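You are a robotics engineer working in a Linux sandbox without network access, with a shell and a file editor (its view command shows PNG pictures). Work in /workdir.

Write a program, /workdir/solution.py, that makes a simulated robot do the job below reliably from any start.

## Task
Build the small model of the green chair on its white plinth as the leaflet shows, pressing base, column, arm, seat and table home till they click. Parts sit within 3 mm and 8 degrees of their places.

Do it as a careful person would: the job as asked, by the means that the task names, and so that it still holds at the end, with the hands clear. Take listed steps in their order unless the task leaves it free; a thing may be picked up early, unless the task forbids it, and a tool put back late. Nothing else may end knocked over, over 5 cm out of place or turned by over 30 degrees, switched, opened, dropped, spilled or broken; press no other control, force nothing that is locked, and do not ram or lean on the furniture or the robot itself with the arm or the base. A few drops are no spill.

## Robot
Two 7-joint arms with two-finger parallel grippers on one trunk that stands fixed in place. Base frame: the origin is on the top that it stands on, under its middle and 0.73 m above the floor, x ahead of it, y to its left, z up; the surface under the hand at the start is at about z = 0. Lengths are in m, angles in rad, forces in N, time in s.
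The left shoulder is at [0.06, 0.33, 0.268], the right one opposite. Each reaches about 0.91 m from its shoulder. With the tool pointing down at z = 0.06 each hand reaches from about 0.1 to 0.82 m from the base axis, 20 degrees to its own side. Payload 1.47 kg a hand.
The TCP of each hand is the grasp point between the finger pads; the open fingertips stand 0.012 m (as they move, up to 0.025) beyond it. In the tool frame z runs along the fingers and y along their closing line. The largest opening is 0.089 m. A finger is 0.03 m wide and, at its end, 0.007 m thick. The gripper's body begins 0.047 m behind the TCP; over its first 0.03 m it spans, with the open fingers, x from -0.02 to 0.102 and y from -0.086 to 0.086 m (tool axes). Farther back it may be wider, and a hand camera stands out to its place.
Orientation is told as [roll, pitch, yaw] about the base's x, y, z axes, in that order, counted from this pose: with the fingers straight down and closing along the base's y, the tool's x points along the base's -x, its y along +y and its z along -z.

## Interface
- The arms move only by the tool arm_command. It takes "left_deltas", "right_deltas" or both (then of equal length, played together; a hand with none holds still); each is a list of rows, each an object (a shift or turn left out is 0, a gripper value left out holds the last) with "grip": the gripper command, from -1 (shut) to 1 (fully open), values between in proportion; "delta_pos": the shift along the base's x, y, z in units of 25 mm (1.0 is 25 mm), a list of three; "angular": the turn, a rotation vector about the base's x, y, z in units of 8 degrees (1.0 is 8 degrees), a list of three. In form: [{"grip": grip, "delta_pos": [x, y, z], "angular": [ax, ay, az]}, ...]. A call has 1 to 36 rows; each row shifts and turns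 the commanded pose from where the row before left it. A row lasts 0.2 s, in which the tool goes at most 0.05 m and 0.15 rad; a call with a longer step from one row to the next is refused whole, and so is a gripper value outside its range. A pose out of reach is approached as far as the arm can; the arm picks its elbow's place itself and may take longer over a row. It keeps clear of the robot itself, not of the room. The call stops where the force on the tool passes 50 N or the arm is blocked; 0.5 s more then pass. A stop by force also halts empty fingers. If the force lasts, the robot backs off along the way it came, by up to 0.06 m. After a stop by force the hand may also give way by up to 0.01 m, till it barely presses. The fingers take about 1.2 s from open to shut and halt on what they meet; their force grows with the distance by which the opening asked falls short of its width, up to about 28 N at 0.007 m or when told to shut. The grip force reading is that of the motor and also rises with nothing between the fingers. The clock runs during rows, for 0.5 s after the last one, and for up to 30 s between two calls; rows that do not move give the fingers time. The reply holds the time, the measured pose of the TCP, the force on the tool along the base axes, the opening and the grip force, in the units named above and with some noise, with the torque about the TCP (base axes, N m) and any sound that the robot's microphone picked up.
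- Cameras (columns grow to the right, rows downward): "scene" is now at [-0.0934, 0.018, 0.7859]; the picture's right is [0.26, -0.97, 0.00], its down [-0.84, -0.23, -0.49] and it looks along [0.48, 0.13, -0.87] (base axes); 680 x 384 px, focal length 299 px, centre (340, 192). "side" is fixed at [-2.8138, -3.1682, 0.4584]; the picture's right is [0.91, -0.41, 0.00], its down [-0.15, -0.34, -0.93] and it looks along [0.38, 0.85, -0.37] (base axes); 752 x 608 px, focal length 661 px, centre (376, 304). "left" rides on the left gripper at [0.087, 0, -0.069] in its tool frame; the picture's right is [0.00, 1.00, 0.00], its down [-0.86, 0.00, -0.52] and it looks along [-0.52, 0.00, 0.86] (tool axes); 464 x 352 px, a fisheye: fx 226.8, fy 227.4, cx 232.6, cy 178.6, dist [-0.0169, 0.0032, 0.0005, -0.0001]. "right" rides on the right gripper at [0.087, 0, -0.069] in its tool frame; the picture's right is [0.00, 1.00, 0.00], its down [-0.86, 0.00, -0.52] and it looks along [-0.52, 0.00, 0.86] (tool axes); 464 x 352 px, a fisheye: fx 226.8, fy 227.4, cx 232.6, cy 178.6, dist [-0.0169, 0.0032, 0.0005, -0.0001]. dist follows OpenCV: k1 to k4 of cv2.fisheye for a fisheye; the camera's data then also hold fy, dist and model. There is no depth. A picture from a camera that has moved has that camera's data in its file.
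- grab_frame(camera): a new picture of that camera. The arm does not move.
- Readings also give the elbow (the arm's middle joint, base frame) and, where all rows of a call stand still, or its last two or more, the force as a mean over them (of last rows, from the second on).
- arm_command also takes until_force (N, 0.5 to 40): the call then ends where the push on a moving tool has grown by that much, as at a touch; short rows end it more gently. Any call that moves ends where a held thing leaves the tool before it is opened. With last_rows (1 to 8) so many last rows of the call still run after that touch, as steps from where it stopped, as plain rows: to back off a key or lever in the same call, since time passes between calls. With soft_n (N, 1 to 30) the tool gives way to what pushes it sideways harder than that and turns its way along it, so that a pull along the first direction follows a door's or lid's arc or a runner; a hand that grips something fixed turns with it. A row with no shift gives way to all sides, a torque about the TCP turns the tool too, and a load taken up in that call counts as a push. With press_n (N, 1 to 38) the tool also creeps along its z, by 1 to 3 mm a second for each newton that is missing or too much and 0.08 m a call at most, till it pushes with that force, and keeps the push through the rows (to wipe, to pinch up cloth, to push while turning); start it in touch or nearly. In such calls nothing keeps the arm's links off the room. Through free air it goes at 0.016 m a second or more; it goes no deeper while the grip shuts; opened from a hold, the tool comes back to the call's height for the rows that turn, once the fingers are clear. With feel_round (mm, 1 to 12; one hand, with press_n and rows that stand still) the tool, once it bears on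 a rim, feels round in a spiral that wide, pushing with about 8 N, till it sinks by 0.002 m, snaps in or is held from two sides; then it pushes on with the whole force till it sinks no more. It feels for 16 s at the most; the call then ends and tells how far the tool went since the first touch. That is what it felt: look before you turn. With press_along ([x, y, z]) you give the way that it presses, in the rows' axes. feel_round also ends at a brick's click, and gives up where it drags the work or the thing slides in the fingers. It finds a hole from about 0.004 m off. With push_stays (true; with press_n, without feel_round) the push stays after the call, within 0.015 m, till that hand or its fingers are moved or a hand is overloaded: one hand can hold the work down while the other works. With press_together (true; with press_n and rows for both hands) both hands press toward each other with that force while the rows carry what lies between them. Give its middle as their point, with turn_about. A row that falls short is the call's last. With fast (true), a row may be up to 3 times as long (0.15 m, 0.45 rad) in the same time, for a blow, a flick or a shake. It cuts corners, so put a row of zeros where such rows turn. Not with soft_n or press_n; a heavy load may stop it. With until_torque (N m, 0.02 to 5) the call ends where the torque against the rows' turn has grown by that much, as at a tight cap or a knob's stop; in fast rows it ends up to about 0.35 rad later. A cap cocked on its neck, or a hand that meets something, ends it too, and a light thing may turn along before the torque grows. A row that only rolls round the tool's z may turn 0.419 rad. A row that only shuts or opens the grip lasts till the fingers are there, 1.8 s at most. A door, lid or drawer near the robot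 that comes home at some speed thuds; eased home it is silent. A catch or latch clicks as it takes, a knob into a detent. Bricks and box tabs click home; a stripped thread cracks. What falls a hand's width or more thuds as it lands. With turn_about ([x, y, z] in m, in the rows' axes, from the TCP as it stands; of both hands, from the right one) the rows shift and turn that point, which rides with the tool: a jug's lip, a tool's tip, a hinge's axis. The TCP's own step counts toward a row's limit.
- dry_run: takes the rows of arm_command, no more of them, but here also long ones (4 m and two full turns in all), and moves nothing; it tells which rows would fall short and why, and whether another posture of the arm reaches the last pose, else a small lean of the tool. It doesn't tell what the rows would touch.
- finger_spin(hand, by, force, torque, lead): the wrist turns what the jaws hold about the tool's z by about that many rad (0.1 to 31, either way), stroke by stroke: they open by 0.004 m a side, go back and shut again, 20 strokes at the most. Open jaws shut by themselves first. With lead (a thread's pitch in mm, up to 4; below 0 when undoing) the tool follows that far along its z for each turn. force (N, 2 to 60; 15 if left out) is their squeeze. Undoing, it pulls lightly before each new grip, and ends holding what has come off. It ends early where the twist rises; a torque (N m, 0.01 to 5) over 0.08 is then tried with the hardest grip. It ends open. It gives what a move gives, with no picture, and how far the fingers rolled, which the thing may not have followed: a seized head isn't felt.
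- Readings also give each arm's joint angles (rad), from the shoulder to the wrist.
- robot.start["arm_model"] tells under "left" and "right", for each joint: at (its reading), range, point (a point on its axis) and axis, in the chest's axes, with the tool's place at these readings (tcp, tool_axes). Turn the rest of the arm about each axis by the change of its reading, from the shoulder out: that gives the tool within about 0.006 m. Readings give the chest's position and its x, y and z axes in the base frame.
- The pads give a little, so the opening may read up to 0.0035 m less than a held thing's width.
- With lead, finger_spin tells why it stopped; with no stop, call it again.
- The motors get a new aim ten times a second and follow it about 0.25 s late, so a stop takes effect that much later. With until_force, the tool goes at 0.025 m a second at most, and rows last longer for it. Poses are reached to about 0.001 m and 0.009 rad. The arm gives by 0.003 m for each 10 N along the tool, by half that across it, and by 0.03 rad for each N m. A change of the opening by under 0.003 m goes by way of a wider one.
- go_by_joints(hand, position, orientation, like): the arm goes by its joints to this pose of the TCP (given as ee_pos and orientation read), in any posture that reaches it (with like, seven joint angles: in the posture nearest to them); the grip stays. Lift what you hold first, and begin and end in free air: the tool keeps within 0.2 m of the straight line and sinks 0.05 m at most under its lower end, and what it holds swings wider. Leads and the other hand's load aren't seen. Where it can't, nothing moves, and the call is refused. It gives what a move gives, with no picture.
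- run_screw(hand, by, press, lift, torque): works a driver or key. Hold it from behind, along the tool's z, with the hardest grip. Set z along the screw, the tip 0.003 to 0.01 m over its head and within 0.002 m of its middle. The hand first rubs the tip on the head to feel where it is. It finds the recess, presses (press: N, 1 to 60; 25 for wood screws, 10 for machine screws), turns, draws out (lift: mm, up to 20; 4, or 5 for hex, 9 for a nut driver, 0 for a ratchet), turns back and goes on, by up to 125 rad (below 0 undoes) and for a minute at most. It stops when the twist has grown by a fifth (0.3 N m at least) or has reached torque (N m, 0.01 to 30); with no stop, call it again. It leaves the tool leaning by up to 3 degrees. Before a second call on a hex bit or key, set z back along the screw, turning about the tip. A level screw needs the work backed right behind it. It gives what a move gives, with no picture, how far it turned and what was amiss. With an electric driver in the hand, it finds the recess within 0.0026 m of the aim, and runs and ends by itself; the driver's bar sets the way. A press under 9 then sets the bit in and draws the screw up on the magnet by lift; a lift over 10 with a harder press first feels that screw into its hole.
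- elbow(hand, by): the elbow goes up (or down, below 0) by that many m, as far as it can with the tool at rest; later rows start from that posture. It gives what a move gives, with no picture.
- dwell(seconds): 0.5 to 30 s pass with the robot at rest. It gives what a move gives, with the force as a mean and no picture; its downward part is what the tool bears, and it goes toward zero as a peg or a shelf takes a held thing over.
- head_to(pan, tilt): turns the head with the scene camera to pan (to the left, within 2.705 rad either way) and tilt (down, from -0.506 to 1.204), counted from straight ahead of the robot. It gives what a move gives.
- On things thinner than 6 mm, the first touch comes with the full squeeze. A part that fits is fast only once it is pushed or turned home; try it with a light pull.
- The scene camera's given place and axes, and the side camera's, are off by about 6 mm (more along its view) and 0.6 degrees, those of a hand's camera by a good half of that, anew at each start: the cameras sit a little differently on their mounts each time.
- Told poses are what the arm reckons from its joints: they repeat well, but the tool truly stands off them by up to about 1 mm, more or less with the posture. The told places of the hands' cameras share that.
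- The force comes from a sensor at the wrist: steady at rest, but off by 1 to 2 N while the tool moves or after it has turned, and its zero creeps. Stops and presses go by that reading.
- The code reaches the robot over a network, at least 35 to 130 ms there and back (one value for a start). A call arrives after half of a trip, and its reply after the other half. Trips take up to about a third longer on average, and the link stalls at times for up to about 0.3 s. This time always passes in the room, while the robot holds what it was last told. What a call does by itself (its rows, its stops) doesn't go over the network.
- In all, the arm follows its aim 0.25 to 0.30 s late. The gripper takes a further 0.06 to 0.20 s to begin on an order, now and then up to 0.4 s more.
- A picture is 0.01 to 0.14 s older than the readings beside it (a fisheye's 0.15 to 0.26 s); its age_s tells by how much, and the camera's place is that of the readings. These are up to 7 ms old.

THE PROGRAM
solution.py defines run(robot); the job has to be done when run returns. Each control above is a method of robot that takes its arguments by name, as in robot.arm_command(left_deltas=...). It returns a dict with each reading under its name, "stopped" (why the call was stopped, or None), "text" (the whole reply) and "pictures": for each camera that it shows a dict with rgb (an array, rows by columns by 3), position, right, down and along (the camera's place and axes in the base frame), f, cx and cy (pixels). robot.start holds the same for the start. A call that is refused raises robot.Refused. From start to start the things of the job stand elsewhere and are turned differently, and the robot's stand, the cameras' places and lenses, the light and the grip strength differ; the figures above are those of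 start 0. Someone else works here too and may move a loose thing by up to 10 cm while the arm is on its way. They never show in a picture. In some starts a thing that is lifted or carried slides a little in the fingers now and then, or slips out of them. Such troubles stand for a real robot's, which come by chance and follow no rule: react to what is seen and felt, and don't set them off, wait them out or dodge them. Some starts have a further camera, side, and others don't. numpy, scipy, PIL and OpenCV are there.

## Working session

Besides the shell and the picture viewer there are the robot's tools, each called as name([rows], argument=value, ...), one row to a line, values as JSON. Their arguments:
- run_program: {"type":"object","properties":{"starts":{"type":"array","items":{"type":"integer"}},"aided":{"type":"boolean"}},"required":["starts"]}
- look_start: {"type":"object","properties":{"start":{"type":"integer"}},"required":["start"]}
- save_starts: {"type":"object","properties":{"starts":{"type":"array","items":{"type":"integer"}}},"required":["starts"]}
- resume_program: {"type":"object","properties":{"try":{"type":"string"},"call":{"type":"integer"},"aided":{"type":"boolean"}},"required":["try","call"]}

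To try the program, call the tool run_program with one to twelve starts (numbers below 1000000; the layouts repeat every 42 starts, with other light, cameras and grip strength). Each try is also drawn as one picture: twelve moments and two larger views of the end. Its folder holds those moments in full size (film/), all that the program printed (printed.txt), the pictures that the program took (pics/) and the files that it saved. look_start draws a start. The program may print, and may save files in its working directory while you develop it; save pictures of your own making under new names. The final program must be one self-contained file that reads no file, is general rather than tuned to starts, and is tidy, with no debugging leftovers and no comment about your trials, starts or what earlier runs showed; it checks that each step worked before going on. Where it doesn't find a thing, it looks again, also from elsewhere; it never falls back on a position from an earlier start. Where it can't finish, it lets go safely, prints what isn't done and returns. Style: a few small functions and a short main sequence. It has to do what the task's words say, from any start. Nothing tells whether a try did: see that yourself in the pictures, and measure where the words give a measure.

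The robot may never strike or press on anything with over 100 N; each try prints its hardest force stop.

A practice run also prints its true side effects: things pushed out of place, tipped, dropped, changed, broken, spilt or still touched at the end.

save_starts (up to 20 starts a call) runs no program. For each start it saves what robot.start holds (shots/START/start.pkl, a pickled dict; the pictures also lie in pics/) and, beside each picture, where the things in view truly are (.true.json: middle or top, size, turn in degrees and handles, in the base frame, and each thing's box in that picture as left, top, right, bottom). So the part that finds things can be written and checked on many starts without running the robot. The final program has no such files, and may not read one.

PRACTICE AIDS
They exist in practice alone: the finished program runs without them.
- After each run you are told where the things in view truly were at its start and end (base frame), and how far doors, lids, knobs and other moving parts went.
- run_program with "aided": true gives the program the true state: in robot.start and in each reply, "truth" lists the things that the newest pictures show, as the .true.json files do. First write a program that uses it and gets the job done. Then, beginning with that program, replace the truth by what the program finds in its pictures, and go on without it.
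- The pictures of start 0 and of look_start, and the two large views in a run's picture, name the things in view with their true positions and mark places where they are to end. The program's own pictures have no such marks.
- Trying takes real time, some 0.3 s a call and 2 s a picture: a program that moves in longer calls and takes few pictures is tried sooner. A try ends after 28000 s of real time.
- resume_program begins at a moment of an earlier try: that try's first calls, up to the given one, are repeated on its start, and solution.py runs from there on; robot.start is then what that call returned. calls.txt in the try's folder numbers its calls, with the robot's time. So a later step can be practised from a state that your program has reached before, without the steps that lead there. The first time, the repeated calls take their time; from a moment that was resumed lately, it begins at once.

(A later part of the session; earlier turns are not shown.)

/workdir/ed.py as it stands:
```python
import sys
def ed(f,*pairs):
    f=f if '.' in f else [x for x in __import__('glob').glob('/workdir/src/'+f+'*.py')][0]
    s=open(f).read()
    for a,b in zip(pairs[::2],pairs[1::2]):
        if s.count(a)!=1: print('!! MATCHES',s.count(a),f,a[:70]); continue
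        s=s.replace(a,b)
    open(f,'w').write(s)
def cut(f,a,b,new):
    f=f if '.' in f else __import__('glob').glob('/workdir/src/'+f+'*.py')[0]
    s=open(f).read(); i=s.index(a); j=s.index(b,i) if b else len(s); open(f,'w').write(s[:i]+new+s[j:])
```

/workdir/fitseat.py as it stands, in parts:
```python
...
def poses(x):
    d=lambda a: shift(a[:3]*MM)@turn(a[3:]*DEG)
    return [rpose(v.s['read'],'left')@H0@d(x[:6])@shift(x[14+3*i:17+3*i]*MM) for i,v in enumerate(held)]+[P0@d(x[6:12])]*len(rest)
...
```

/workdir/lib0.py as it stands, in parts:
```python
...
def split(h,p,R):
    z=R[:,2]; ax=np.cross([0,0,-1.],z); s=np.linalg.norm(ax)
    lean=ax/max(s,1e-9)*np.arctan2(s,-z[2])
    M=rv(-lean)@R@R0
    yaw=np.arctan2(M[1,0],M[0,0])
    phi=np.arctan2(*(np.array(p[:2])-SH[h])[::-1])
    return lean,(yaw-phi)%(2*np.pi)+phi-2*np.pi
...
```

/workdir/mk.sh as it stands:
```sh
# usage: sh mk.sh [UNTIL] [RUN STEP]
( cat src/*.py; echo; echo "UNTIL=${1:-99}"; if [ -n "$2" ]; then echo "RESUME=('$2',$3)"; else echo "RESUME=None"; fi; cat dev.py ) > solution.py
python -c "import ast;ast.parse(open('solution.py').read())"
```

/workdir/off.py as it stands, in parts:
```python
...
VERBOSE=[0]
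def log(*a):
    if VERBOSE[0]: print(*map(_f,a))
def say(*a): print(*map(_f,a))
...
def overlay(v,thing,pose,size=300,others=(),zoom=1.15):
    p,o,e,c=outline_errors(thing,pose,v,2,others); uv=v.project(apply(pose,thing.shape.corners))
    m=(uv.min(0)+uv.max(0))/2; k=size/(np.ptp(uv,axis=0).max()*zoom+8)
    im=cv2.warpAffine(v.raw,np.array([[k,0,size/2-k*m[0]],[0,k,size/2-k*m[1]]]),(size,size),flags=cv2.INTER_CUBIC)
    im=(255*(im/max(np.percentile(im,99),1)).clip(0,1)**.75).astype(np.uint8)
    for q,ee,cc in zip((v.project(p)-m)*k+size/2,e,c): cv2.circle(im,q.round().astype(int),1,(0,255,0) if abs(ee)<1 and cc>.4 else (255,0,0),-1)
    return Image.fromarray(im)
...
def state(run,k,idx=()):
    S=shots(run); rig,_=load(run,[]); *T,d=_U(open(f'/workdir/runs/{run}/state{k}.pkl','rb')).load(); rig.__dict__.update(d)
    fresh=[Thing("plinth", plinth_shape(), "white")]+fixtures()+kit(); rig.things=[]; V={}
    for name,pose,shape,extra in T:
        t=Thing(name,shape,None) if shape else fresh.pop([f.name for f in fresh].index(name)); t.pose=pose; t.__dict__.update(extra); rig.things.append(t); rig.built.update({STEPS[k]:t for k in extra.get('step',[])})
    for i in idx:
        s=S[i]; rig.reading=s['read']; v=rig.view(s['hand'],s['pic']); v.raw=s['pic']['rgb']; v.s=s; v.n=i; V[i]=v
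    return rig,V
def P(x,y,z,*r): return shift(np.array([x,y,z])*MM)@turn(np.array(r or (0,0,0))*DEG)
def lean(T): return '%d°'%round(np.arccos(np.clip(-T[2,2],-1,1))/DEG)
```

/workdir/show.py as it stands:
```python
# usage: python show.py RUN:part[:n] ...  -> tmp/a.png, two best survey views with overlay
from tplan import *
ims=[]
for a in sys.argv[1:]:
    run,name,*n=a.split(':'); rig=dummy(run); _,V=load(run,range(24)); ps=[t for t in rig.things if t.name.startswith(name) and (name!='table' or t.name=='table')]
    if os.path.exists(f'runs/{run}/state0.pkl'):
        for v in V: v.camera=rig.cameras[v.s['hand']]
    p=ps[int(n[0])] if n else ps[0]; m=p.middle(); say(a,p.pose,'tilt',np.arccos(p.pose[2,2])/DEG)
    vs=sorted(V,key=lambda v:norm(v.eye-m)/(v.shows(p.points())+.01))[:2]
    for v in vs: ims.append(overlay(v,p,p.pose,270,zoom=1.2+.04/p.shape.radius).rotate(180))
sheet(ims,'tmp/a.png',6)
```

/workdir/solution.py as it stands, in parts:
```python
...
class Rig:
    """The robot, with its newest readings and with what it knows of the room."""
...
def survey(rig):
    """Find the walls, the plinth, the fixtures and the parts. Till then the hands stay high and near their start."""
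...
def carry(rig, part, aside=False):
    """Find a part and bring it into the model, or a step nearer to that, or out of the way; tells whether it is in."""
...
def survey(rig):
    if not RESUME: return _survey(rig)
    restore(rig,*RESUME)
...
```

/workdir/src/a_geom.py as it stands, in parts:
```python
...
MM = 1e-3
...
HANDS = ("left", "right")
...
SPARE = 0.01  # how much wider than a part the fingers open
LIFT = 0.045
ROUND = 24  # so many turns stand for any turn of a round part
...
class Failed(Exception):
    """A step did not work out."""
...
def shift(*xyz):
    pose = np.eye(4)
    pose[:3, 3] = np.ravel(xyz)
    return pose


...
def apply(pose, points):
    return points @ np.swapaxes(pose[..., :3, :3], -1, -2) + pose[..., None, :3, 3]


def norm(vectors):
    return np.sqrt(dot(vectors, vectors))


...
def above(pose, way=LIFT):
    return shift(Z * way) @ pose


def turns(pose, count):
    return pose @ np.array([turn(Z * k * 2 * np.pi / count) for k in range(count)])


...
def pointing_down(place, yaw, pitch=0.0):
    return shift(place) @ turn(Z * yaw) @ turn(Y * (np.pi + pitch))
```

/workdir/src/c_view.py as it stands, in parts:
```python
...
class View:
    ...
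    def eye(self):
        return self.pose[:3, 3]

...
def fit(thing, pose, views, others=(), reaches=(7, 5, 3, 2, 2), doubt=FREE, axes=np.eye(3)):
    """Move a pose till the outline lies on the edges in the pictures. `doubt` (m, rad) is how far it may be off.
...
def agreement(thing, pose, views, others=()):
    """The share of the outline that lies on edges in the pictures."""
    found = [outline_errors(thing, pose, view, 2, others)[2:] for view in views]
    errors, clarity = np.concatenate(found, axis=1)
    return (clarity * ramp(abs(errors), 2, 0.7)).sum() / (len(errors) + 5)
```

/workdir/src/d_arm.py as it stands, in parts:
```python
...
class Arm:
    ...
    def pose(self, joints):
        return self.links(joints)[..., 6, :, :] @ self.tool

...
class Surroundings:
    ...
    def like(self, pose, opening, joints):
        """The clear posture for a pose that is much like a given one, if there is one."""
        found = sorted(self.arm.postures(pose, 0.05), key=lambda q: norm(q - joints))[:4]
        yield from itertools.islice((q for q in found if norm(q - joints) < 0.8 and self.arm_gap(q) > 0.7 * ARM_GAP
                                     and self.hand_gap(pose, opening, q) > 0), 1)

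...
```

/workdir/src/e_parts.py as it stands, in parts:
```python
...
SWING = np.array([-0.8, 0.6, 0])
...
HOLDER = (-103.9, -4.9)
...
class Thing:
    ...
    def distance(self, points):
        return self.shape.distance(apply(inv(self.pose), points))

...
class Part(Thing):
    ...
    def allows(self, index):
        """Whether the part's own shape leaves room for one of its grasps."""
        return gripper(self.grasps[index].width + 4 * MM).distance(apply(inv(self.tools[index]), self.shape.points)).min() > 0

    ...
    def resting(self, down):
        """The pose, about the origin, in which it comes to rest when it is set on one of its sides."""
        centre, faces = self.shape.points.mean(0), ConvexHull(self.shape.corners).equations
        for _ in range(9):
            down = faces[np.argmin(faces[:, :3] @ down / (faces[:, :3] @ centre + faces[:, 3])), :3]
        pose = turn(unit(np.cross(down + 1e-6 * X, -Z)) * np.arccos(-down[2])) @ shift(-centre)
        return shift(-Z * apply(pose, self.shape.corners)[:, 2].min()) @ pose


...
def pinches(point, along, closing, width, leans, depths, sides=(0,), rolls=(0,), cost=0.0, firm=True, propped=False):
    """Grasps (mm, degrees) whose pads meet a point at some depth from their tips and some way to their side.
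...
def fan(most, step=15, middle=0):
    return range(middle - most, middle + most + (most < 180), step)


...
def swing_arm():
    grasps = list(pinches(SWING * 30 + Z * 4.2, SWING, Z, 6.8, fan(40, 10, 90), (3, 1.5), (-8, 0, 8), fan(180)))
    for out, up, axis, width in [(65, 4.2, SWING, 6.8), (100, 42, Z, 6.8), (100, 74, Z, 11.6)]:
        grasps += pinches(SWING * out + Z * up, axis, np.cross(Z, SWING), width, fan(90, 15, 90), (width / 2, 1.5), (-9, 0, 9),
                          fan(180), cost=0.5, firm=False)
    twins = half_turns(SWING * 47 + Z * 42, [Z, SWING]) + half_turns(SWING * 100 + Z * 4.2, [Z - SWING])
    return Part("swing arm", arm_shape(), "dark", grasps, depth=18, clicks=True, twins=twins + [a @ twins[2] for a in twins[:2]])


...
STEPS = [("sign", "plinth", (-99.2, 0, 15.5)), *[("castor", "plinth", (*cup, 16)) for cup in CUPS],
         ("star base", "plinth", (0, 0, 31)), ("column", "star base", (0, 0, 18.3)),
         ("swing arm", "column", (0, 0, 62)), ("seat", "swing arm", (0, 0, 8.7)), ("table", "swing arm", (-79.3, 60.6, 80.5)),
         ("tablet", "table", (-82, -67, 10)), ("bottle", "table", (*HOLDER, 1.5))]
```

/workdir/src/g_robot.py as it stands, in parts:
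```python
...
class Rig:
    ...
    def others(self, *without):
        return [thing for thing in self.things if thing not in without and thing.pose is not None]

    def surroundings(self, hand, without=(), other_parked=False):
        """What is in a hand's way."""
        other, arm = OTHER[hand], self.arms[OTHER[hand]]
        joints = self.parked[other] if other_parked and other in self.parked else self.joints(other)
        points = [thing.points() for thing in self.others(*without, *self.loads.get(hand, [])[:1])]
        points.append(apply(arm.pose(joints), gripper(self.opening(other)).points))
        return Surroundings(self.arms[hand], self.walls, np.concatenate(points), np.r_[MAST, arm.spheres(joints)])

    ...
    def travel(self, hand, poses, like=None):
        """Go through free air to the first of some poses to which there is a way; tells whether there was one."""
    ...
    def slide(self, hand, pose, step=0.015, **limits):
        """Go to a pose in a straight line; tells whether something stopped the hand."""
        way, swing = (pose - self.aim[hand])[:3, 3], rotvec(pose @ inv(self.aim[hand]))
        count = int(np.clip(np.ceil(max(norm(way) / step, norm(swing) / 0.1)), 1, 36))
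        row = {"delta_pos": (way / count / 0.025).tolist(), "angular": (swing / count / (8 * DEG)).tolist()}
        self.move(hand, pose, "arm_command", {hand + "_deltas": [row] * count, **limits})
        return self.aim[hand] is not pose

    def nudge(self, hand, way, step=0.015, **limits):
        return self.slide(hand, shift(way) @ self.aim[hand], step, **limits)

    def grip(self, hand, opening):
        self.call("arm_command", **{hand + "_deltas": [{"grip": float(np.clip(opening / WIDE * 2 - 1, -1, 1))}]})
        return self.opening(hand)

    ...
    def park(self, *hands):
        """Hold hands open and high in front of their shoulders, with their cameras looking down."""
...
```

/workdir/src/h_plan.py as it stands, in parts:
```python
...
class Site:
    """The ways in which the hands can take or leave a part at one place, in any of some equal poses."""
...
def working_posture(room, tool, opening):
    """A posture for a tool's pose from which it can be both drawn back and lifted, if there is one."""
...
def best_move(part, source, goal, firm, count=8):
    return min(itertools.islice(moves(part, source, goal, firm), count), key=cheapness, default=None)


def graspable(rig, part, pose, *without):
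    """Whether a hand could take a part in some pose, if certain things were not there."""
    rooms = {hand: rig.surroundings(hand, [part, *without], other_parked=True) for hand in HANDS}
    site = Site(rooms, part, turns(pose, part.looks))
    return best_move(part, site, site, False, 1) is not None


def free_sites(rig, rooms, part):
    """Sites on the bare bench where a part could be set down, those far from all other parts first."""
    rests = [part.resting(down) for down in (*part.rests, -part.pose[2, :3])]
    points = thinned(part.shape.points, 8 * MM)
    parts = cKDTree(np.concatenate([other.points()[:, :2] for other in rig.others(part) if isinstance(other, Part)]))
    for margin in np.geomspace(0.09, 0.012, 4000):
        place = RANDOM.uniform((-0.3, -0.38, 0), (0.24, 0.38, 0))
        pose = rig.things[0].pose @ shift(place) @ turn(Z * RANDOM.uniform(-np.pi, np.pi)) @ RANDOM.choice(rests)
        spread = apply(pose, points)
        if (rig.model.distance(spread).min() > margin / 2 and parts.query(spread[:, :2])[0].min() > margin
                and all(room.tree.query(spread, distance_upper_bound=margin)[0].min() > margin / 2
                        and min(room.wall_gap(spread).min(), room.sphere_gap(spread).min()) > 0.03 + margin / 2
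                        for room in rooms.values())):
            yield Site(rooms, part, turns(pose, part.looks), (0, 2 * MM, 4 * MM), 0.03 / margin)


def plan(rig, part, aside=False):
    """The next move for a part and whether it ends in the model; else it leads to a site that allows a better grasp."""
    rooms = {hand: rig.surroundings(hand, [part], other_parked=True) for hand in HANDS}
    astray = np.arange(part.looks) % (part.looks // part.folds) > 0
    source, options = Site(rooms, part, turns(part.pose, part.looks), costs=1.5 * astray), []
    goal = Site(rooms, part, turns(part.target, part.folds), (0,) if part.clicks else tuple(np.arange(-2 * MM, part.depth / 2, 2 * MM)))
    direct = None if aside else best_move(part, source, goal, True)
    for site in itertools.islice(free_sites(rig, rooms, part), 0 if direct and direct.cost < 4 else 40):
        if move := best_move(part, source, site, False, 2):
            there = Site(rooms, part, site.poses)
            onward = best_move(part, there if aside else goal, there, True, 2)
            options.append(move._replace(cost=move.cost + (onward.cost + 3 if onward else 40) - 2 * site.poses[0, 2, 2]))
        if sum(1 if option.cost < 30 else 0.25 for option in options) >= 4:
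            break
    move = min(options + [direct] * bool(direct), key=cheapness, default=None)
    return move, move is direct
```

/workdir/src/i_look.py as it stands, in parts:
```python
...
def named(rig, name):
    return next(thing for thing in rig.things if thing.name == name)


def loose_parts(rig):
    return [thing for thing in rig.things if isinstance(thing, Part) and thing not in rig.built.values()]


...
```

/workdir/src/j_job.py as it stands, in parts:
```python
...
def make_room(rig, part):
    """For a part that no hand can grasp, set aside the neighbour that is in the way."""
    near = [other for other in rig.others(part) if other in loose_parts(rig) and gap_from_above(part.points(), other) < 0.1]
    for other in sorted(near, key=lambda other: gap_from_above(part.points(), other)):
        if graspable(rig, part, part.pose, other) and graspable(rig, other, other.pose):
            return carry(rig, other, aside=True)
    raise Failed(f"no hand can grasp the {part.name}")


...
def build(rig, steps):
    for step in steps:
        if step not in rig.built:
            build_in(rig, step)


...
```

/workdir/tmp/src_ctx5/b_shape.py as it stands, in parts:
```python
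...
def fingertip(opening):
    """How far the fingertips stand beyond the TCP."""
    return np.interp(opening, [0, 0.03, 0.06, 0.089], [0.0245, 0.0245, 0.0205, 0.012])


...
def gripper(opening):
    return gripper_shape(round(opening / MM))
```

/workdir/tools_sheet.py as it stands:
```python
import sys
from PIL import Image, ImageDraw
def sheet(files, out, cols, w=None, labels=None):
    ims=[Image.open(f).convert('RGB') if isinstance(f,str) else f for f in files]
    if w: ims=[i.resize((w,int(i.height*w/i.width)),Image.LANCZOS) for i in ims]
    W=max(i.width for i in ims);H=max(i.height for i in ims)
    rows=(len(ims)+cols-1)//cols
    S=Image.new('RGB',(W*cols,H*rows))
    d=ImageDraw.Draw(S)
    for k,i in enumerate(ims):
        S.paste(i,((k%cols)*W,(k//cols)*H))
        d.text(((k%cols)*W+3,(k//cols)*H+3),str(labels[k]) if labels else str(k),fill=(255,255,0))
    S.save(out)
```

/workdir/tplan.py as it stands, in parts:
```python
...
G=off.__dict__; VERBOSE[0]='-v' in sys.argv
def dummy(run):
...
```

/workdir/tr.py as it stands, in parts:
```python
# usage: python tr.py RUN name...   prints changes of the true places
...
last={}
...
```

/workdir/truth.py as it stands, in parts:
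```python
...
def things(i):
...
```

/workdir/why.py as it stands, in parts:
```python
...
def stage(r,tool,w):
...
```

```bash
cd /workdir && python - <<'E'
from ed import *
ed('e','for _ in range(9):\n            down','for _ in range(9 * (self.looks < ROUND)):\n            down')
E
cat > tmp/t2.py <<'E'
import sys; sys.path.insert(0,'/workdir')
from why import *
rig=dummy('040_start10'); rig.park(*HANDS)
VERBOSE[0]=1
build(rig,STEPS[:5]); VERBOSE[0]=0
p=[t for t in loose_parts(rig) if t.name=='castor'][0]
rig.park(*HANDS)
rooms = {hand: rig.surroundings(hand, [p], other_parked=True) for hand in HANDS}
def desc(i):
    g=p.grasps[i]; return (round(g.width*1e3),int(lean(g.pose)[:-1]))
p.target=rig.things[0].pose@shift(np.multiply(STEPS[5][2],MM))
goal = Site(rooms, p, turns(p.target, p.folds), tuple(np.arange(-2 * MM, p.depth / 2, 2 * MM)))
for site in itertools.islice(free_sites(rig, rooms, p),25):
    there = Site(rooms, p, site.poses)
    m=best_move(p,goal,there,True,2)
    say(site.poses[0][:3,3],site.poses[0][:3,2],m and m.cost)
E
OMP_NUM_THREADS=1 python tmp/t2.py | grep -vE "lowered|width|pregr" | cut -c1-220 | head -50
```

```text
move swing arm False 4.963 right take 1.365 12° leave 0.4837 13° 0 <[-11.5, 34.6, 9.8] [-40.3, -121.0, 92.9]> <[524.7, -241.2, 11.3] [-80.5, -93.4, -129.1]>
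move sign True 0.2482 left take 0.2729 15° leave -0.02464 15° -0.002 <[0.0, 4.3, 38.9] [119.3, 119.3, -15.7]> <[309.6, 103.5, 15.5] [0.0, -0.0, 179.9]>
move castor True 0.7437 left take 0.5094 10° leave 0.2344 10° 0 <[3.8, 0.0, 30.7] [179.3, -0.0, -15.7]> <[488.8, 103.3, 16.0] [-0.0, 0.0, -105.1]>
move castor True 0.538 right take 0.1411 20° leave 0.397 20° 0 <[7.5, 0.0, 29.7] [-0.0, -160.0, -0.0]> <[433.6, 179.5, 16.0] [0.0, 0.0, 119.9]>
no route right [1.169, 0.687, -0.208, 1.521, 0.092, 0.938, 1.37] [-0.231, -0.499, 0.071, 1.74, 0.089, 1.554, -0.148]
move castor True 1.346 right take 0.5203 30° leave 0.8261 30° 0.002 <[11.0, 0.0, 28.1] [173.9, -0.0, -46.6]> <[344.1, 150.5, 16.0] [0.0, 0.0, 29.9]>
no route left [-0.275, -0.518, 0.219, 1.739, 0.13, 1.559, -0.044] [0.958, -0.241, 0.255, 2.731, -0.895, 1.106, 0.035]
no route left [-0.275, -0.518, 0.219, 1.739, 0.13, 1.559, -0.044] [1.234, -0.258, 0.023, 2.619, -0.775, 1.188, -1.623]
move castor True 1.356 right take 1.119 10° leave 0.2372 10° 0 <[3.8, 0.0, 30.7] [-0.0, -170.0, -0.0]> <[344.0, 56.5, 16.0] [0.0, 0.0, 119.9]>
[0.611, 0.372, -0.0] [0.0, -0.0, 1.0] 0.9342
[0.579, 0.395, -0.0] [0.0, -0.0, 1.0] 0.4863
[0.575, 0.389, 0.008] [0.375, 0.927, -0.0] None
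[0.135, -0.159, -0.0] [0.0, -0.0, 1.0] 1.025
[0.587, 0.367, -0.0] [0.0, -0.0, 1.0] 1.429
[0.632, 0.407, -0.0] [0.0, -0.0, 1.0] 0.9724
[0.119, -0.187, -0.0] [0.0, -0.0, 1.0] 1.658
[0.137, -0.189, 0.008] [-0.574, 0.819, 0.0] None
[0.152, -0.11, -0.0] [0.0, -0.0, 1.0] 0.7938
[0.12, -0.151, -0.0] [0.0, -0.0, 1.0] 1.277
[0.575, 0.373, 0.008] [0.923, 0.384, -0.0] None
[0.136, -0.11, -0.0] [0.0, -0.0, 1.0] 1.142
[0.629, -0.149, -0.0] [0.0, -0.0, 1.0] 0.6209
[0.575, 0.383, 0.008] [-0.219, 0.976, 0.0] None
[0.553, 0.366, -0.0] [0.0, -0.0, 1.0] 0.3484
[0.153, -0.101, -0.0] [0.0, -0.0, 1.0] 0.789
[0.619, -0.159, -0.0] [0.0, -0.0, 1.0] 0.5209
[0.638, 0.413, 0.008] [0.832, -0.555, -0.0] None
[0.152, -0.064, -0.0] [0.0, -0.0, 1.0] 0.7906
[0.15, -0.19, 0.008] [-0.072, -0.997, 0.0] None
[0.553, 0.385, -0.0] [0.0, -0.0, 1.0] 0.3037
[0.141, -0.175, -0.0] [0.0, -0.0, 1.0] 1.494
[0.582, 0.354, 0.008] [0.222, 0.975, -0.0] None
[0.603, -0.18, -0.0] [0.0, -0.0, 1.0] 0.3787
[0.161, -0.072, -0.0] [0.0, -0.0, 1.0] 0.6642
```

```bash
cd /workdir && python - <<'E'
from ed import *
ed('h','''    for margin in np.geomspace(0.09, 0.012, 4000):
        place =''','''    margin = 0.09
    while (margin := margin * 0.9997) > 0.012:
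        place =''',
'''(0, 2 * MM, 4 * MM), 0.03 / margin)
''','''(0, 2 * MM, 4 * MM), 0.03 / margin)
            margin *= 0.99
''',
'''    for site in itertools.islice(free_sites(rig, rooms, part), 0 if direct and direct.cost < 4 else 40):
''','''    for site in [] if direct and direct.cost < 4 else free_sites(rig, rooms, part):
''',
'''if sum(1 if option.cost < 30 else 0.25 for option in options) >= 4:''','''if sum(1 if option.cost < 30 else 0.25 if direct else 0.08 for option in options) >= 4:''')
E
(OMP_NUM_THREADS=1 timeout 550 python tplan.py 040_start1 040_start10  > tmp/p1.txt 2>&1 &); OMP_NUM_THREADS=1 timeout 550 python tplan.py 040_start25 2>&1 | head -20 | cut -c1-1200; sleep 20; cut -c1-900 tmp/p1.txt | head
```

```text
040_start25 139s 300 swings: seat* 3.9r 28°/36° t15 4s | bottle* 4.7l 37°/30° t0 2s | [no route right] | (cast own) | castor NONE 7s | castor* 6.9r 56°/40° t0 3s | castor~ 11.8r 57°/40° t90 16s | castor 3.2l 50°/40° t0 5s | [no route right] | swing arm~ 3.0l 3°/1° t0 27s | table~ 3.6l 0°/4° t4 2s
```

```bash
cd /workdir && sleep 100; cut -c1-900 tmp/p1.txt | head; python tr.py 040_start1 castor table | cut -c1-500
```

```text
040_start1 175s 226 swings: seat* 4.5l 38°/34° t15 5s | [no route right] | [no route left] | [no route left] | (cast own) | (cast own) | castor NONE 5s | [FAILED no hand can grasp the castor] | castor 3.8r 56°/40° t0 7s | [no route right] | castor* 3.7l 0°/0° t0 2s | [no route left] | (cast own) | castor NONE 5s | table* 6.9l 30°/32° t4 11s | castor~ 10.2l 0°/0° t89 29s | castor 4.4l 20°/70° t0 26s | [no route left] | swing arm NONE 4s | [FAILED no hand can grasp the swing arm] | swing arm NONE 4s | [FAILED no hand can grasp the swing arm] | swing arm NONE 3s | [FAILED no hand can grasp the swing arm] | STOP no hand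 can grasp the swing arm
2 castor (182, -105, 11, 8.0, 0); 2 castor (202, 96, 11, -166.0, 0); 2 castor (184, 317, 11, 163.0, 0); 2 castor (150, 72, 11, 69.0, 0); 2 castor (287, 150, 11, 68.0, 0); 2 tablet (276, -85, 30, -90.0, 0); 2 table (272, -215, 27, -90.0, 0); 4 table rest (274, -168, 14, -90.0, 0); 5 castor strip (236, 104, 7, -90.0, 0); 6 display table bottle holder (356, -536, 50, None, None); 32 castor (166, -111, 11, -5.0, 0); 32 tablet (276, -88, 30, -90.0, 0); 32 table (272, -216, 27, -90.0, 0); 32 table res
```

```bash
cd /workdir && cat > tmp/ls.py <<'E'
import sys; sys.path.insert(0,'/workdir')
from tplan import *
rig=dummy(sys.argv[1])
for t in rig.things:
    if t.tone and (len(sys.argv)<3 or t.name.split()[0] in sys.argv[2:]): say(t.name,t.pose,getattr(t,'sure',''))
E
OMP_NUM_THREADS=1 python tmp/ls.py 040_start1 castor swing; OMP_NUM_THREADS=1 python why.py 040_start1:swing; OMP_NUM_THREADS=1 python show.py 040_start1:swing
```

```text
swing arm <[203.1, 357.6, 11.6] [29.3, -86.6, -46.5]> 0.8452
castor <[215.1, -175.1, 37.2] [-46.7, 80.9, 46.7]> 0.4981
castor <[212.1, -175.7, 16.0] [-31.3, 86.0, 31.3]> 0.6204
castor <[288.5, 150.1, 0.0] [-0.0, 0.0, 0.0]> 0.771
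castor <[202.8, 95.4, -0.0] [-0.0, -0.0, 0.0]> 0.747
castor <[184.6, 316.4, 0.0] [-0.0, 0.0, 0.0]> 0.9409
040_start1:swing left bench 172 (0), wall 2 (0), things 85 (0), ik 48 (0)
040_start1:swing right bench 172 (0), wall 2 (0), things 85 (0), robot 44 (-0), arm 4 (-15)
040_start1:swing <[203.1, 357.6, 11.6] [29.3, -86.6, -46.5]> tilt 88.17
```

View /workdir/tmp/a.png

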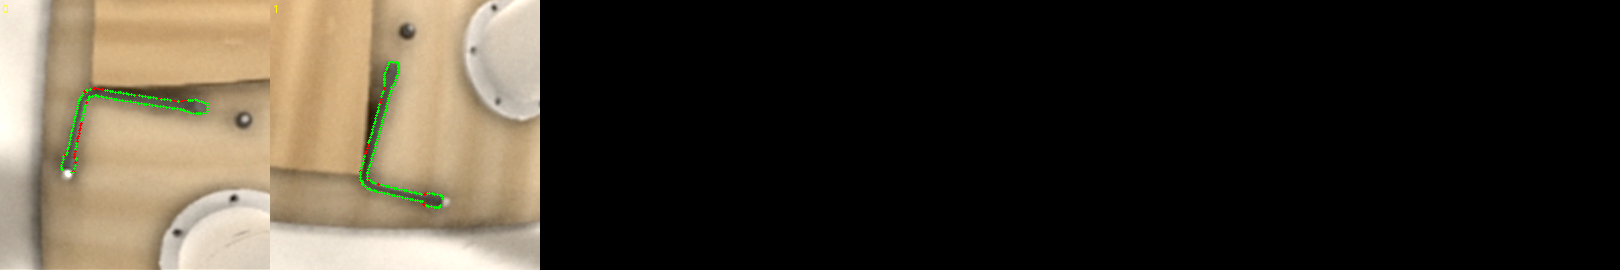

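```bash
cd /workdir && cat > tmp/t2.py <<'E'
import sys; sys.path.insert(0,'/workdir')
from why import *
rig=dummy('040_start1'); rig.park(*HANDS)
a=rig.arms['left']; print(a.limits.T, rig.walls[:,3])
p=named(rig,'swing arm'); rig.things=[t for t in rig.things if t.name!='castor']
say(apply(p.pose,np.array([SWING*0,SWING*100+Z*4,SWING*100+Z*89])*MM), named(rig,'parts board').pose)
for h in HANDS:
  r=rig.surroundings(h,[p],True); R=collections.defaultdict(list)
  for i,g in enumerate(p.grasps):
    T=p.pose@g.pose
    if T[2,2]<-.4 and abs(T[2,1])<.6 and p.allows(i):
        k,nm,v=stage(r,T,g.width+SPARE/2)
        if k>2: R[(tuple(((T[:2,3]+T[:2,2]*.022)*1e3).round(-1).astype(int).tolist()),nm)].append((tuple((-T[:2,2]*10).round().astype(int).tolist())))
  for k,v in sorted(R.items()): print(h,k,sorted(set(v)))
E
OMP_NUM_THREADS=1 python tmp/t2.py | cut -c1-200 | head -40
```

```text
[[-3.05 -2.02 -3.05 -0.05 -3.05 -1.66 -3.05]
 [ 3.05  2.06  3.05  3.16  3.05  3.11  3.05]] [0.74 0.49]
[[0.203, 0.358, 0.012], [0.218, 0.456, 0.003], [0.134, 0.472, 0.006]] <[362.0, 349.4, 0.0] [0.0, 0.0, 1.0]>
left ((200, 380), 'ik') [(-5, 0), (-4, 2), (-2, 0), (-2, 1), (-2, 3), (0, -3)]
left ((200, 390), 'ik') [(-5, 0), (-4, 2), (-3, -5), (-3, -4), (-3, -2), (-2, 0), (-2, 1), (-1, -4), (0, -3)]
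left ((200, 400), 'ik') [(-5, -2), (-5, 0)]
left ((210, 390), 'ik') [(-1, -6), (-1, -4)]
left ((210, 400), 'ik') [(-5, 0), (-4, 2), (-3, -4), (-3, -2), (-2, 0), (0, -3)]
right ((200, 380), 'robot') [(-5, 0), (-4, 2), (-2, 0), (-2, 1), (-2, 3), (0, -3)]
right ((200, 390), 'arm') [(0, -3)]
right ((200, 390), 'robot') [(-5, 0), (-4, 2), (-3, -5), (-3, -4), (-3, -2), (-2, 0), (-2, 1), (-1, -4)]
right ((200, 400), 'robot') [(-5, -2), (-5, 0)]
right ((210, 390), 'robot') [(-1, -6), (-1, -4)]
right ((210, 400), 'arm') [(0, -3)]
right ((210, 400), 'robot') [(-5, 0), (-4, 2), (-3, -4), (-3, -2), (-2, 0)]
```

```bash
cd /workdir && OMP_NUM_THREADS=1 python show.py 024_start9:table 025_start48:table 025_start13:table
```

```text
024_start9:table <[220.9, 224.2, 27.7] [1.0, -13.8, -1.0]> tilt 13.81
025_start48:table <[93.0, -102.1, 0.1] [-7.5, -7.5, 86.7]> tilt 9.641
025_start13:table <[180.9, -70.7, 10.1] [-4.0, -6.8, 27.9]> tilt 7.792
```

View /workdir/tmp/a.png

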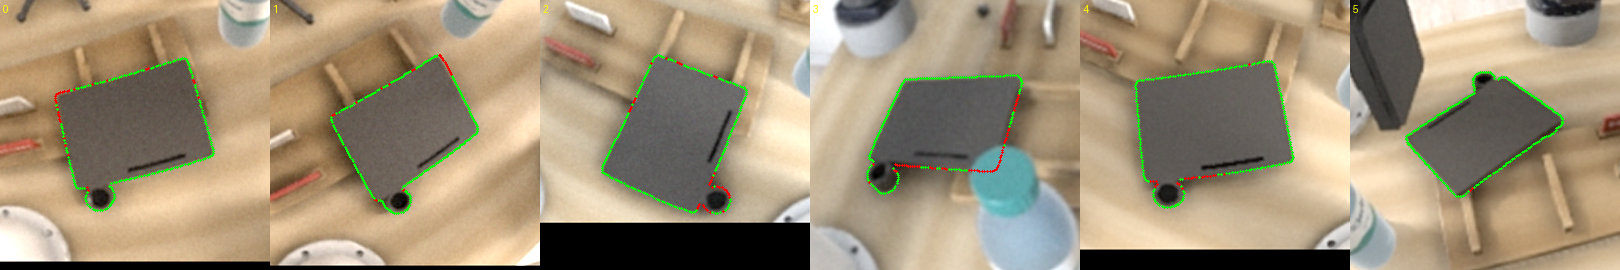

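```bash
cd /workdir && python - <<'E'
from ed import *
ed('e','''[(65, 4.2, SWING, 6.8), (100, 42, Z, 6.8), (100, 74, Z, 11.6)]:''','''[(15, 4.2, SWING, 8), (65, 4.2, SWING, 6.8), (100, 42, Z, 6.8), (100, 74, Z, 11.6)]:''')
ed('h','''    return move, move is direct
''','''    return move, move is direct


def drags(rig, part):
    """Ways to slide a part with the shut fingertips to where it can be grasped: hand, tool's pose, posture and shift."""
    points, rooms = part.points(), rooms_without(rig, part)
    spot = points[np.argmax(points[:, 2] - 0.5 * norm((points - points.mean(0))[:, :2]))] + Z * fingertip(0)
    for length, heading in itertools.product((0.02, 0.04, 0.07), turns(np.eye(4), 12)[:, :3, 0]):
        way = heading * (length + 0.01)
        if (all(other.distance(np.linspace(points, points + way, 4)).min() > min(other.distance(points).min(), 0) - 2 * MM
                for other in rig.others(part)) and graspable(rig, part, shift(heading * length) @ part.pose)):
            for (hand, room), tool in itertools.product(rooms.items(), turns(pointing_down(spot, 0), 12)):
                yield from ((hand, tool, joints, way) for joints in working_posture(room, tool, 0)
                            if list(room.like(shift(way) @ tool, 0, joints)))
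''',
'''def graspable(rig, part, pose, *without):
    """Whether a hand could take a part in some pose, if certain things were not there."""
    rooms = {hand: rig.surroundings(hand, [part, *without], other_parked=True) for hand in HANDS}
    site = Site(rooms, part, turns(pose, part.looks))
''','''def rooms_without(rig, *things):
    return {hand: rig.surroundings(hand, things, other_parked=True) for hand in HANDS}


def graspable(rig, part, pose, *without):
    """Whether a hand could take a part in some pose, if certain things were not there."""
    site = Site(rooms_without(rig, part, *without), part, turns(pose, part.looks))
''',
'''    rooms = {hand: rig.surroundings(hand, [part], other_parked=True) for hand in HANDS}
    astray = np.arange(part.looks) % (part.looks // part.folds) > 0
''','''    rooms, astray = rooms_without(rig, part), np.arange(part.looks) % (part.looks // part.folds) > 0
''')
ed('j','''    """For a part that no hand can grasp, set aside the neighbour that is in the way."""''','''    """For a part that no hand can grasp, set aside the neighbour that is in the way, or else slide the part."""''',
'''    raise Failed(f"no hand can grasp the {part.name}")
''','''    for hand, tool, joints, way in itertools.islice(drags(rig, part), 5):
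        rig.park(*HANDS)
        rig.grip(hand, 0)
        if rig.travel(hand, [above(tool)], joints):
            rig.slide(hand, above(tool, -0.004), 0.002, until_force=2)
            rig.nudge(hand, way, 0.002, press_n=3)
            rig.nudge(hand, Z * LIFT)
            part.pose = shift(way) @ part.pose
            log("dragged", hand, tool, way)
            return False
    raise Failed(f"no hand can grasp the {part.name}")
''')
E
cat > tmp/t2.py <<'E'
import sys; sys.path.insert(0,'/workdir')
from why import *
for run,name in [('024_start9','table'),('025_start48','table'),('040_start1','swing arm')]:
    rig=dummy(run); rig.park(*HANDS); p=named(rig,name); order=[s[0] for s in STEPS]
    rig.things=[t for t in rig.things if t.name not in order[:order.index(p.name)]]
    t=time.time(); say(run,graspable(rig,p,p.pose),time.time()-t); t=time.time()
    say(*next(drags(rig,p),[None]),time.time()-t)
E
OMP_NUM_THREADS=1 python tmp/t2.py | cut -c1-200 | head -40; ls runs/039_start9 runs/024_start9; tail -5 runs/039_start9/log.txt | cut -c1-200
```

```text
024_start9 False 2.04
None 13.24
025_start48 False 1.492
None 11.89
040_start1 True 0.9082
None 9.556
runs/024_start9:
calls.txt
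film
film.png
log.txt
pics
printed.txt
shots.pkl
solution.py

runs/039_start9:
calls.txt
dry.pkl
film
film.png
log.txt
moves.txt
pics
printed.txt
shots.pkl
solution.py
```

```bash
cd /workdir && cat > tmp/t2.py <<'E'
import sys; sys.path.insert(0,'/workdir')
from why import *
for run,name in [('024_start9','table'),('025_start48','table')]:
    rig=dummy(run); rig.park(*HANDS); part=p=named(rig,name); order=[s[0] for s in STEPS]
    rig.things=[t for t in rig.things if t.name not in order[:order.index(p.name)]]
    points, rooms = part.points(), rooms_without(rig, part)
    spot = points[np.argmax(points[:, 2] - 0.5 * norm((points - points.mean(0))[:, :2]))] + Z * fingertip(0)
    say(spot,apply(p.pose,np.array([[*HOLDER,0]])*MM),[stage(rooms[h],T,0)[1] for h in HANDS for T in turns(pointing_down(spot,0),12)])
    for length, heading in itertools.product((0.02, 0.04, 0.07), turns(np.eye(4), 12)[:, :3, 0]):
        way = heading * (length + 0.01)
        if graspable(rig, part, shift(heading * length) @ part.pose):
            say(way,[(o.name,round(a*1e3),round(b*1e3)) for o in rig.others(p) for a,b in [(o.distance(np.linspace(points, points + way, 4)).min(),o.distance(points).min())] if a<0])
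E
OMP_NUM_THREADS=1 python tmp/t2.py | cut -c1-300 | head -40
```

```text
[0.177, 0.176, 0.056] [[0.12, 0.221, 0.003]] ['ik', 'ik', 'ik', 'ik', 'ik', 'ik', 'ik', 'ik', 'ik', 'ik', 'ik', 'ik', 'arm', 'arm', 'robot', 'arm', 'arm', 'arm', 'arm', 'arm', 'arm', 'arm', 'arm', 'arm']
[0.03, 0.0, 0.0] [('table rest', -3, 3)]
[-0.015, -0.026, 0.0] [('table rest', -2, 3)]
[-0.0, -0.03, 0.0] [('table rest', -2, 3)]
[0.015, -0.026, 0.0] [('table rest', -2, 3)]
[0.026, -0.015, 0.0] [('table rest', -2, 3)]
[0.05, 0.0, 0.0] [('table rest', -5, 3)]
[0.043, 0.025, 0.0] [('table rest', -4, 3)]
[-0.043, -0.025, 0.0] []
[-0.025, -0.043, 0.0] [('table rest', -1, 3)]
[-0.0, -0.05, 0.0] [('table rest', -2, 3), ('clutter', -2, 42)]
[0.025, -0.043, 0.0] [('table rest', -2, 3), ('clutter', -4, 42)]
[0.043, -0.025, 0.0] [('table rest', -4, 3)]
[-0.069, -0.04, 0.0] []
[-0.04, -0.069, 0.0] [('table rest', 0, 3)]
[-0.0, -0.08, 0.0] [('clutter', -20, 42), ('unseen', -12, 68)]
[0.04, -0.069, 0.0] [('table rest', -4, 3), ('clutter', -30, 42), ('unseen', -1, 68)]
[0.138, -0.148, 0.048] [[0.092, -0.206, 0.0]] ['arm', 'arm', 'arm', 'arm', 'arm', 'arm', 'arm', 'arm', 'arm', 'arm', 'arm', 'arm', 'ik', 'ik', 'ik', 'ik', 'ik', 'ik', 'ik', 'ik', 'ik', 'ik', 'ik', 'ik']
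[0.03, 0.0, 0.0] [('table rest', -3, -1)]
[0.026, -0.015, 0.0] [('table rest', -3, -1)]
[0.05, 0.0, 0.0] [('table rest', -4, -1)]
[0.043, 0.025, 0.0] [('table rest', -4, -1)]
[0.025, 0.043, 0.0] [('table rest', -3, -1)]
[0.04, 0.069, 0.0] [('table rest', -4, -1), ('tablet', -2, 62)]
[0.069, -0.04, 0.0] [('table rest', -4, -1), ('clutter', -2, 52)]
```

```bash
cd /workdir && python - <<'E'
from ed import *
cut('h','def drags(',None,'''def drags(rig, part):
    """Ways to slide a part with the shut fingertips to where it can be grasped: hand, tool's pose, posture and shift."""
    points, rooms = part.points(), rooms_without(rig, part)
    spot = points[np.argmax(points[:, 2] - 0.5 * norm((points - points.mean(0))[:, :2]))]
    touches = sorted(pinches(spot / MM, -Z, Y, 0, (0, 15, 30, 45), [0], [-15], fan(180, 30)), key=lambda touch: touch.pose[2, 2])
    for length, heading in itertools.product((0.03, 0.05, 0.08), turns(np.eye(4), 12)[:, :3, 0]):
        way = heading * length
        if (all(other.distance(np.linspace(points, points + way, 4)).min() > -0.005 * (other.distance(points).min() < 0.005)
                for other in rig.others(part)) and graspable(rig, part, shift(0.7 * way) @ part.pose)):
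            for touch, (hand, room) in itertools.product(touches, rooms.items()):
                yield from ((hand, touch.pose, joints, way) for joints in working_posture(room, touch.pose, 0)
                            if list(room.like(shift(way) @ touch.pose, 0, joints)))
''')
ed('j','rig.nudge(hand, way, 0.002, press_n=3)','rig.nudge(hand, way, 0.002, press_n=3, press_along=[0, 0, -1])')
E
cat > tmp/t2.py <<'E'
import sys; sys.path.insert(0,'/workdir')
from why import *
for run,name in [('024_start9','table'),('025_start48','table'),('040_start1','swing arm')]:
    rig=dummy(run); rig.park(*HANDS); p=named(rig,name); order=[s[0] for s in STEPS]
    rig.things=[t for t in rig.things if t.name not in order[:order.index(p.name)]]
    t=time.time(); d=next(drags(rig,p),[None])
    say(*d,time.time()-t)
    if d[0]: c=apply(d[1],gripper(0).corners); say(lean(d[1]),p.distance(apply(d[1],gripper(0).points)).min(),c[c[:,2].argmin()])
E
OMP_NUM_THREADS=1 python tmp/t2.py | cut -c1-200 | head -40; grep -c . runs/024_start9/calls.txt; cat runs/039_start9/log.txt | head -5
```

```text
right <[192.3, 176.5, 56.2] [180.0, -0.0, 0.0]> [0.858, 0.469, 0.483, 2.011, -0.319, 0.734, 1.536] [0.03, 0.0, 0.0] 0.714
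0° -0.002952 [0.177, 0.176, 0.033]
left <[141.7, -155.4, 50.6] [148.4, -85.7, 19.5]> [0.325, 0.589, 1.086, 2.275, -1.179, 0.621, 1.23] [0.03, 0.0, 0.0] 1.257
15° 0.0004619 [0.137, -0.148, 0.025]
right <[207.8, 419.8, 37.5] [-139.3, 80.4, 37.3]> [0.805, 1.291, 0.909, 1.1, -0.657, 0.697, 2.531] [0.0, 0.03, 0.0] 0.974
30° 0.0008066 [0.209, 0.419, 0.01]
74
```

```bash
cd /workdir && cat > mkstate.py <<'E'
# python mkstate.py RUN : write runs/RUN/state90.pkl from the offline survey result
from tplan import *
class _P(pickle.Pickler):
    def persistent_id(s,o): return o.__name__ if isinstance(o,type) and G.get(o.__name__) is o and o.__name__ in('Thing','Part','Shape','Camera','Grasp','View') else None
for run in sys.argv[1:]:
    rig=dummy(run)
    _P(open(f'runs/{run}/state90.pkl','wb')).dump([(t.name,t.pose,t.shape if t.tone is None else None,{x:getattr(t,x) for x in('sure','target') if hasattr(t,x)}|{'step':[]}) for t in rig.things]+[dict(cameras=rig.cameras,walls=rig.walls,parked={},model=rig.model)])
E
python mkstate.py 024_start9 025_start15 025_start39; tail -2 runs/024_start9/calls.txt | cut -c1-150; sh mk.sh 99 024_start9 90; cat >> solution.py <<'E'
def _run(robot):
    rig=Rig(robot); survey(rig); p=named(rig,'table')
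    for k in range(2): carry(rig,p,aside=True)
E
```

```text
73 95.3 s go_by_joints
74 97.6 s go_by_joints
```

resume_program(try="024_start9", call=3, aided=true)

```text
start 9: the program ran to its end; ended at 92 s after 38 calls; force stops 0; side effects: none; picture: runs/041_start9/film.png
truly, at the start (base frame, m): model castor middle [0.152, 0.619, 0.011], turned 175.0 degrees; model castor middle [0.194, 0.574, 0.011], turned -32.0 degrees; model castor middle [0.158, 0.484, 0.011], turned 159.0 degrees; model castor middle [0.195, 0.626, 0.011], turned -91.0 degrees; model castor middle [0.259, 0.457, 0.024], turned -75.0 degrees; model tablet middle [0.233, 0.304, 0.03], turned -90.0 degrees; model bottle middle [0.284, 0.374, 0.023], turned -166.0 degrees; model sign middle [0.185, 0.304, 0.027], turned -90.0 degrees; model star base middle [0.424, 0.224, 0.022], turned -172.0 degrees; model column middle [0.326, 0.8, 0.051], turned -90.0 degrees; model swing arm middle [0.122, 0.724, 0.043], turned 44.0 degrees; model seat middle [0.532, 0.792, 0.06], turned 92.0 degrees; model table middle [0.167, 0.171, 0.02], turned -91.0 degrees; lamp post middle [0.434, -0.001, 0.097], turned -90.0 degrees; board marker middle [0.342, 0.061, 0.071], turned -90.0 degrees; board marker middle [0.342, 0.001, 0.071], turned -90.0 degrees
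truly, at the end (base frame, m): model castor middle [0.152, 0.619, 0.011], turned 175.0 degrees; model castor middle [0.158, 0.484, 0.011], turned 159.0 degrees; model tablet middle [0.233, 0.304, 0.03], turned -90.0 degrees; model bottle middle [0.284, 0.374, 0.023], turned -166.0 degrees; model sign middle [0.185, 0.304, 0.027], turned -90.0 degrees; model star base middle [0.424, 0.224, 0.022], turned -172.0 degrees; model column middle [0.326, 0.8, 0.051], turned -90.0 degrees; model swing arm middle [0.122, 0.724, 0.043], turned 44.0 degrees; model seat middle [0.532, 0.792, 0.06], turned 92.0 degrees; model table middle [0.193, 0.171, 0.027], turned -91.0 degrees; model table rest middle [0.232, 0.222, 0.014], turned -90.0 degrees; small bottle middle [0.254, 0.024, 0.083], turned -90.0 degrees; board marker middle [0.342, 0.061, 0.071], turned -90.0 degrees; board marker middle [0.342, 0.001, 0.071], turned -90.0 degrees; castor strip middle [0.239, 0.504, 0.007], turned -90.0 degrees; marker board middle [0.389, 0.029, 0.018], turned -90.0 degrees
truly, parts that move: display table bottle holder slides from 0 (shut) to 86 (open) mm: 0 at the start, 0 to 0 on the way, 0 at the end
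Traceback (most recent call last):
  File "solution.py", line 1779, in run
    try: _run(_Proxy(robot))
         ~~~~^^^^^^^^^^^^^^^
  File "solution.py", line 1792, in _run
    for k in range(2): carry(rig,p,aside=True)
                       ~~~~~^^^^^^^^^^^^^^^^^^
  File "solution.py", line 1631, in carry
    take(rig, part, move)
    ~~~~^^^^^^^^^^^^^^^^^
  File "solution.py", line 1528, in take
    raise Failed(f"the {part.name} has moved")
<run_path>.Failed: the table has moved
```

```bash
cd /workdir && cut -c1-220 runs/041_start9/log.txt | head -20; sed -n 8,22p runs/041_start9/moves.txt | cut -c1-200; cat sv.py
```

```text
[  15 c10 p3] table 0.7225 0.9081 <[221.2, 223.8, 22.7] [0.3, -11.0, -0.9]> 0.7089 0.9081 <[221.2, 223.8, 22.7] [0.3, -11.0, -0.9]>
[  40 c18 p3] dragged right <[189.9, 170.0, 53.7] [173.9, -46.6, 0.0]> [0.03, 0.0, 0.0]
[  53 c31 p6] table 0.6939 0.7003 <[247.7, 224.0, 20.0] [0.3, -0.3, -1.1]> 0.6939 0.667 <[164.8, 118.4, 18.8] [-0.2, -1.2, 178.8]>
[  56 c31 p6] move table False 9.934 left take 4.666 20° leave 1.749 21° 0 <[-101.6, -4.9, 31.0] [177.3, -0.0, -31.3]> <[490.1, 163.0, 0.6] [2.1, 4.5, 103.8]>
[  63 c38 p7] pregrasp 0.2771 [0.2, 0.5, -0.6] t0/0
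[  63 c38 p7] Traceback (most recent call last):
  File "solution.py", line 1779, in run
    try: _run(_Proxy(robot))
         ~~~~^^^^^^^^^^^^^^^
  File "solution.py", line 1792, in _run
    for k in range(2): carry(rig,p,aside=True)
                       ~~~~~^^^^^^^^^^^^^^^^^^
  File "solution.py", line 1631, in carry
    take(rig, part, move)
    ~~~~^^^^^^^^^^^^^^^^^
  File "solution.py", line 1528, in take
    raise Failed(f"the {part.name} has moved")
<run_path>.Failed: the table has moved

[  63 c38 p7] END cpu 18.67
11 go_by_joints right <[490.7, -54.0, 360.8] [-169.3, -11.4, 15.2]> [0.0, 1.2, -1.6] w88.7 {} 
12 go_by_joints right <[421.2, -358.8, 527.8] [-177.3, -0.1, -31.1]> [-0.5, 1.0, -1.5] w88.7 {} 
13 arm_command right <[420.3, -359.7, 527.2] [-177.3, -0.1, -31.1]> [-0.4, 1.3, -1.5] w0.0 {} 
14 go_by_joints right <[469.3, -51.6, 327.1] [-175.3, 25.3, -16.2]> [-0.4, 0.9, -1.1] w0.0 {} 
15 go_by_joints right <[189.9, 169.7, 98.4] [173.7, -46.7, 0.1]> [-0.5, 1.3, -1.0] w0.0 {} 
16 arm_command right <[189.6, 170.4, 59.8] [173.8, -46.8, 0.2]> [-0.4, 0.1, 0.2] w0.0 {'until_force': 2} stopped in row 21 (right hand): the force on the tool changed by as much as was asked; the comm
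17 arm_command right <[219.1, 170.1, 59.2] [173.9, -46.6, -0.0]> [-1.0, 0.6, 2.8] w0.0 {'press_n': 3} 
18 arm_command right <[219.7, 170.0, 103.2] [173.8, -46.8, -0.0]> [0.3, 0.2, 0.1] w0.0 {} 
19 go_by_joints right <[478.6, -59.7, 332.6] [-175.0, 25.2, -15.4]> [-0.1, 0.0, 0.1] w0.0 {} 
20 go_by_joints right <[420.1, -359.1, 527.8] [-177.2, 0.1, -31.2]> [-0.1, 0.1, 0.2] w0.0 {} 
21 arm_command right <[420.1, -359.1, 527.6] [-177.2, 0.1, -31.1]> [-0.4, -0.2, 0.0] w88.7 {} 
22 go_by_joints right <[512.1, -62.5, 373.4] [-168.0, -8.4, 16.6]> [0.1, -0.1, -0.1] w88.7 {} 
23 go_by_joints right <[318.3, 192.7, 123.7] [163.1, 14.0, -65.4]> [1.1, -0.2, -0.6] w88.7 {} 
24 dwell right <[318.8, 192.9, 123.9] [163.3, 13.9, -65.3]> [0.9, -0.2, 0.1] w88.7 {} 
26 go_by_joints right <[239.8, 231.5, 168.8] [-103.0, -137.2, 34.3]> [0.2, -0.3, 0.5] w88.7 {} 
# usage: python sv.py RUN idx... [z=ZOOM@x,y,z(mm)]  -> tmp/a.png
from off import *
run=sys.argv[1]; idx=[int(a) for a in sys.argv[2:] if '=' not in a]; z=[a[2:] for a in sys.argv[2:] if a.startswith('z=')]
rig,V=load(run,idx); ims=[]
for v in V:
    im=v.raw
    if z:
        k,p=z[0].split('@'); k=float(k); uv=v.project(np.array([eval(p)])*MM)[0]
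        im=cv2.warpAffine(v.raw,np.array([[k,0,170-k*uv[0]],[0,k,170-k*uv[1]]]),(340,340),flags=cv2.INTER_CUBIC)
    ims.append(Image.fromarray((255*(im/np.percentile(im,99.5)).clip(0,1)**.8).astype(np.uint8)[::-1,::-1]))
sheet(ims,'tmp/a.png',min(len(ims),4 if z else 3))
```

```bash
cd /workdir && cp runs/024_start9/state90.pkl runs/041_start9/ && cat > tmp/t2.py <<'E'
import sys; sys.path.insert(0,'/workdir')
from off import *
rig,V=state('041_start9',90,range(3,7)); p=named(rig,'table'); p.pose=P(247.7,224,20,.3,-.3,-1.1)
sheet([overlay(v,p,p.pose,400,rig.others(p)) for v in V.values()],'tmp/a.png',4)
for v in V.values():
    T=fit(p,p.pose,[v],rig.others(p),(6,4,2),(.001,.01)); say(agreement(p,p.pose,[v],rig.others(p)),agreement(p,T,[v],rig.others(p)),T)
E
python tmp/t2.py; grep -h pregrasp runs/0[234]*/log.txt | awk '{print $5}' | sort -n | tr '\n' ' '
```

```text
0.8105 0.8115 <[247.7, 224.0, 19.5] [0.1, -0.2, -1.0]>
0.8055 0.809 <[247.9, 223.7, 21.3] [1.0, -0.8, -1.3]>
0.7787 0.7741 <[247.8, 223.4, 21.3] [0.5, -1.2, -1.7]>
0.2806 0.7782 <[246.4, 223.9, 20.3] [0.1, -0.0, -0.9]>
pregrasp pregrasp pregrasp pregrasp pregrasp pregrasp pregrasp pregrasp pregrasp pregrasp pregrasp pregrasp pregrasp pregrasp pregrasp pregrasp pregrasp pregrasp pregrasp pregrasp pregrasp pregrasp pregrasp pregrasp pregrasp pregrasp pregrasp pregrasp pregrasp pregrasp pregrasp pregrasp pregrasp pregrasp pregrasp pregrasp pregrasp pregrasp pregrasp pregrasp pregrasp pregrasp pregrasp pregrasp pregrasp pregrasp pregrasp pregrasp pregrasp pregrasp pregrasp pregrasp pregrasp pregrasp pregrasp pregrasp 0.3808 0.6288 0.6339 0.6642 0.7116 0.7818 0.7932 0.8065 
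```

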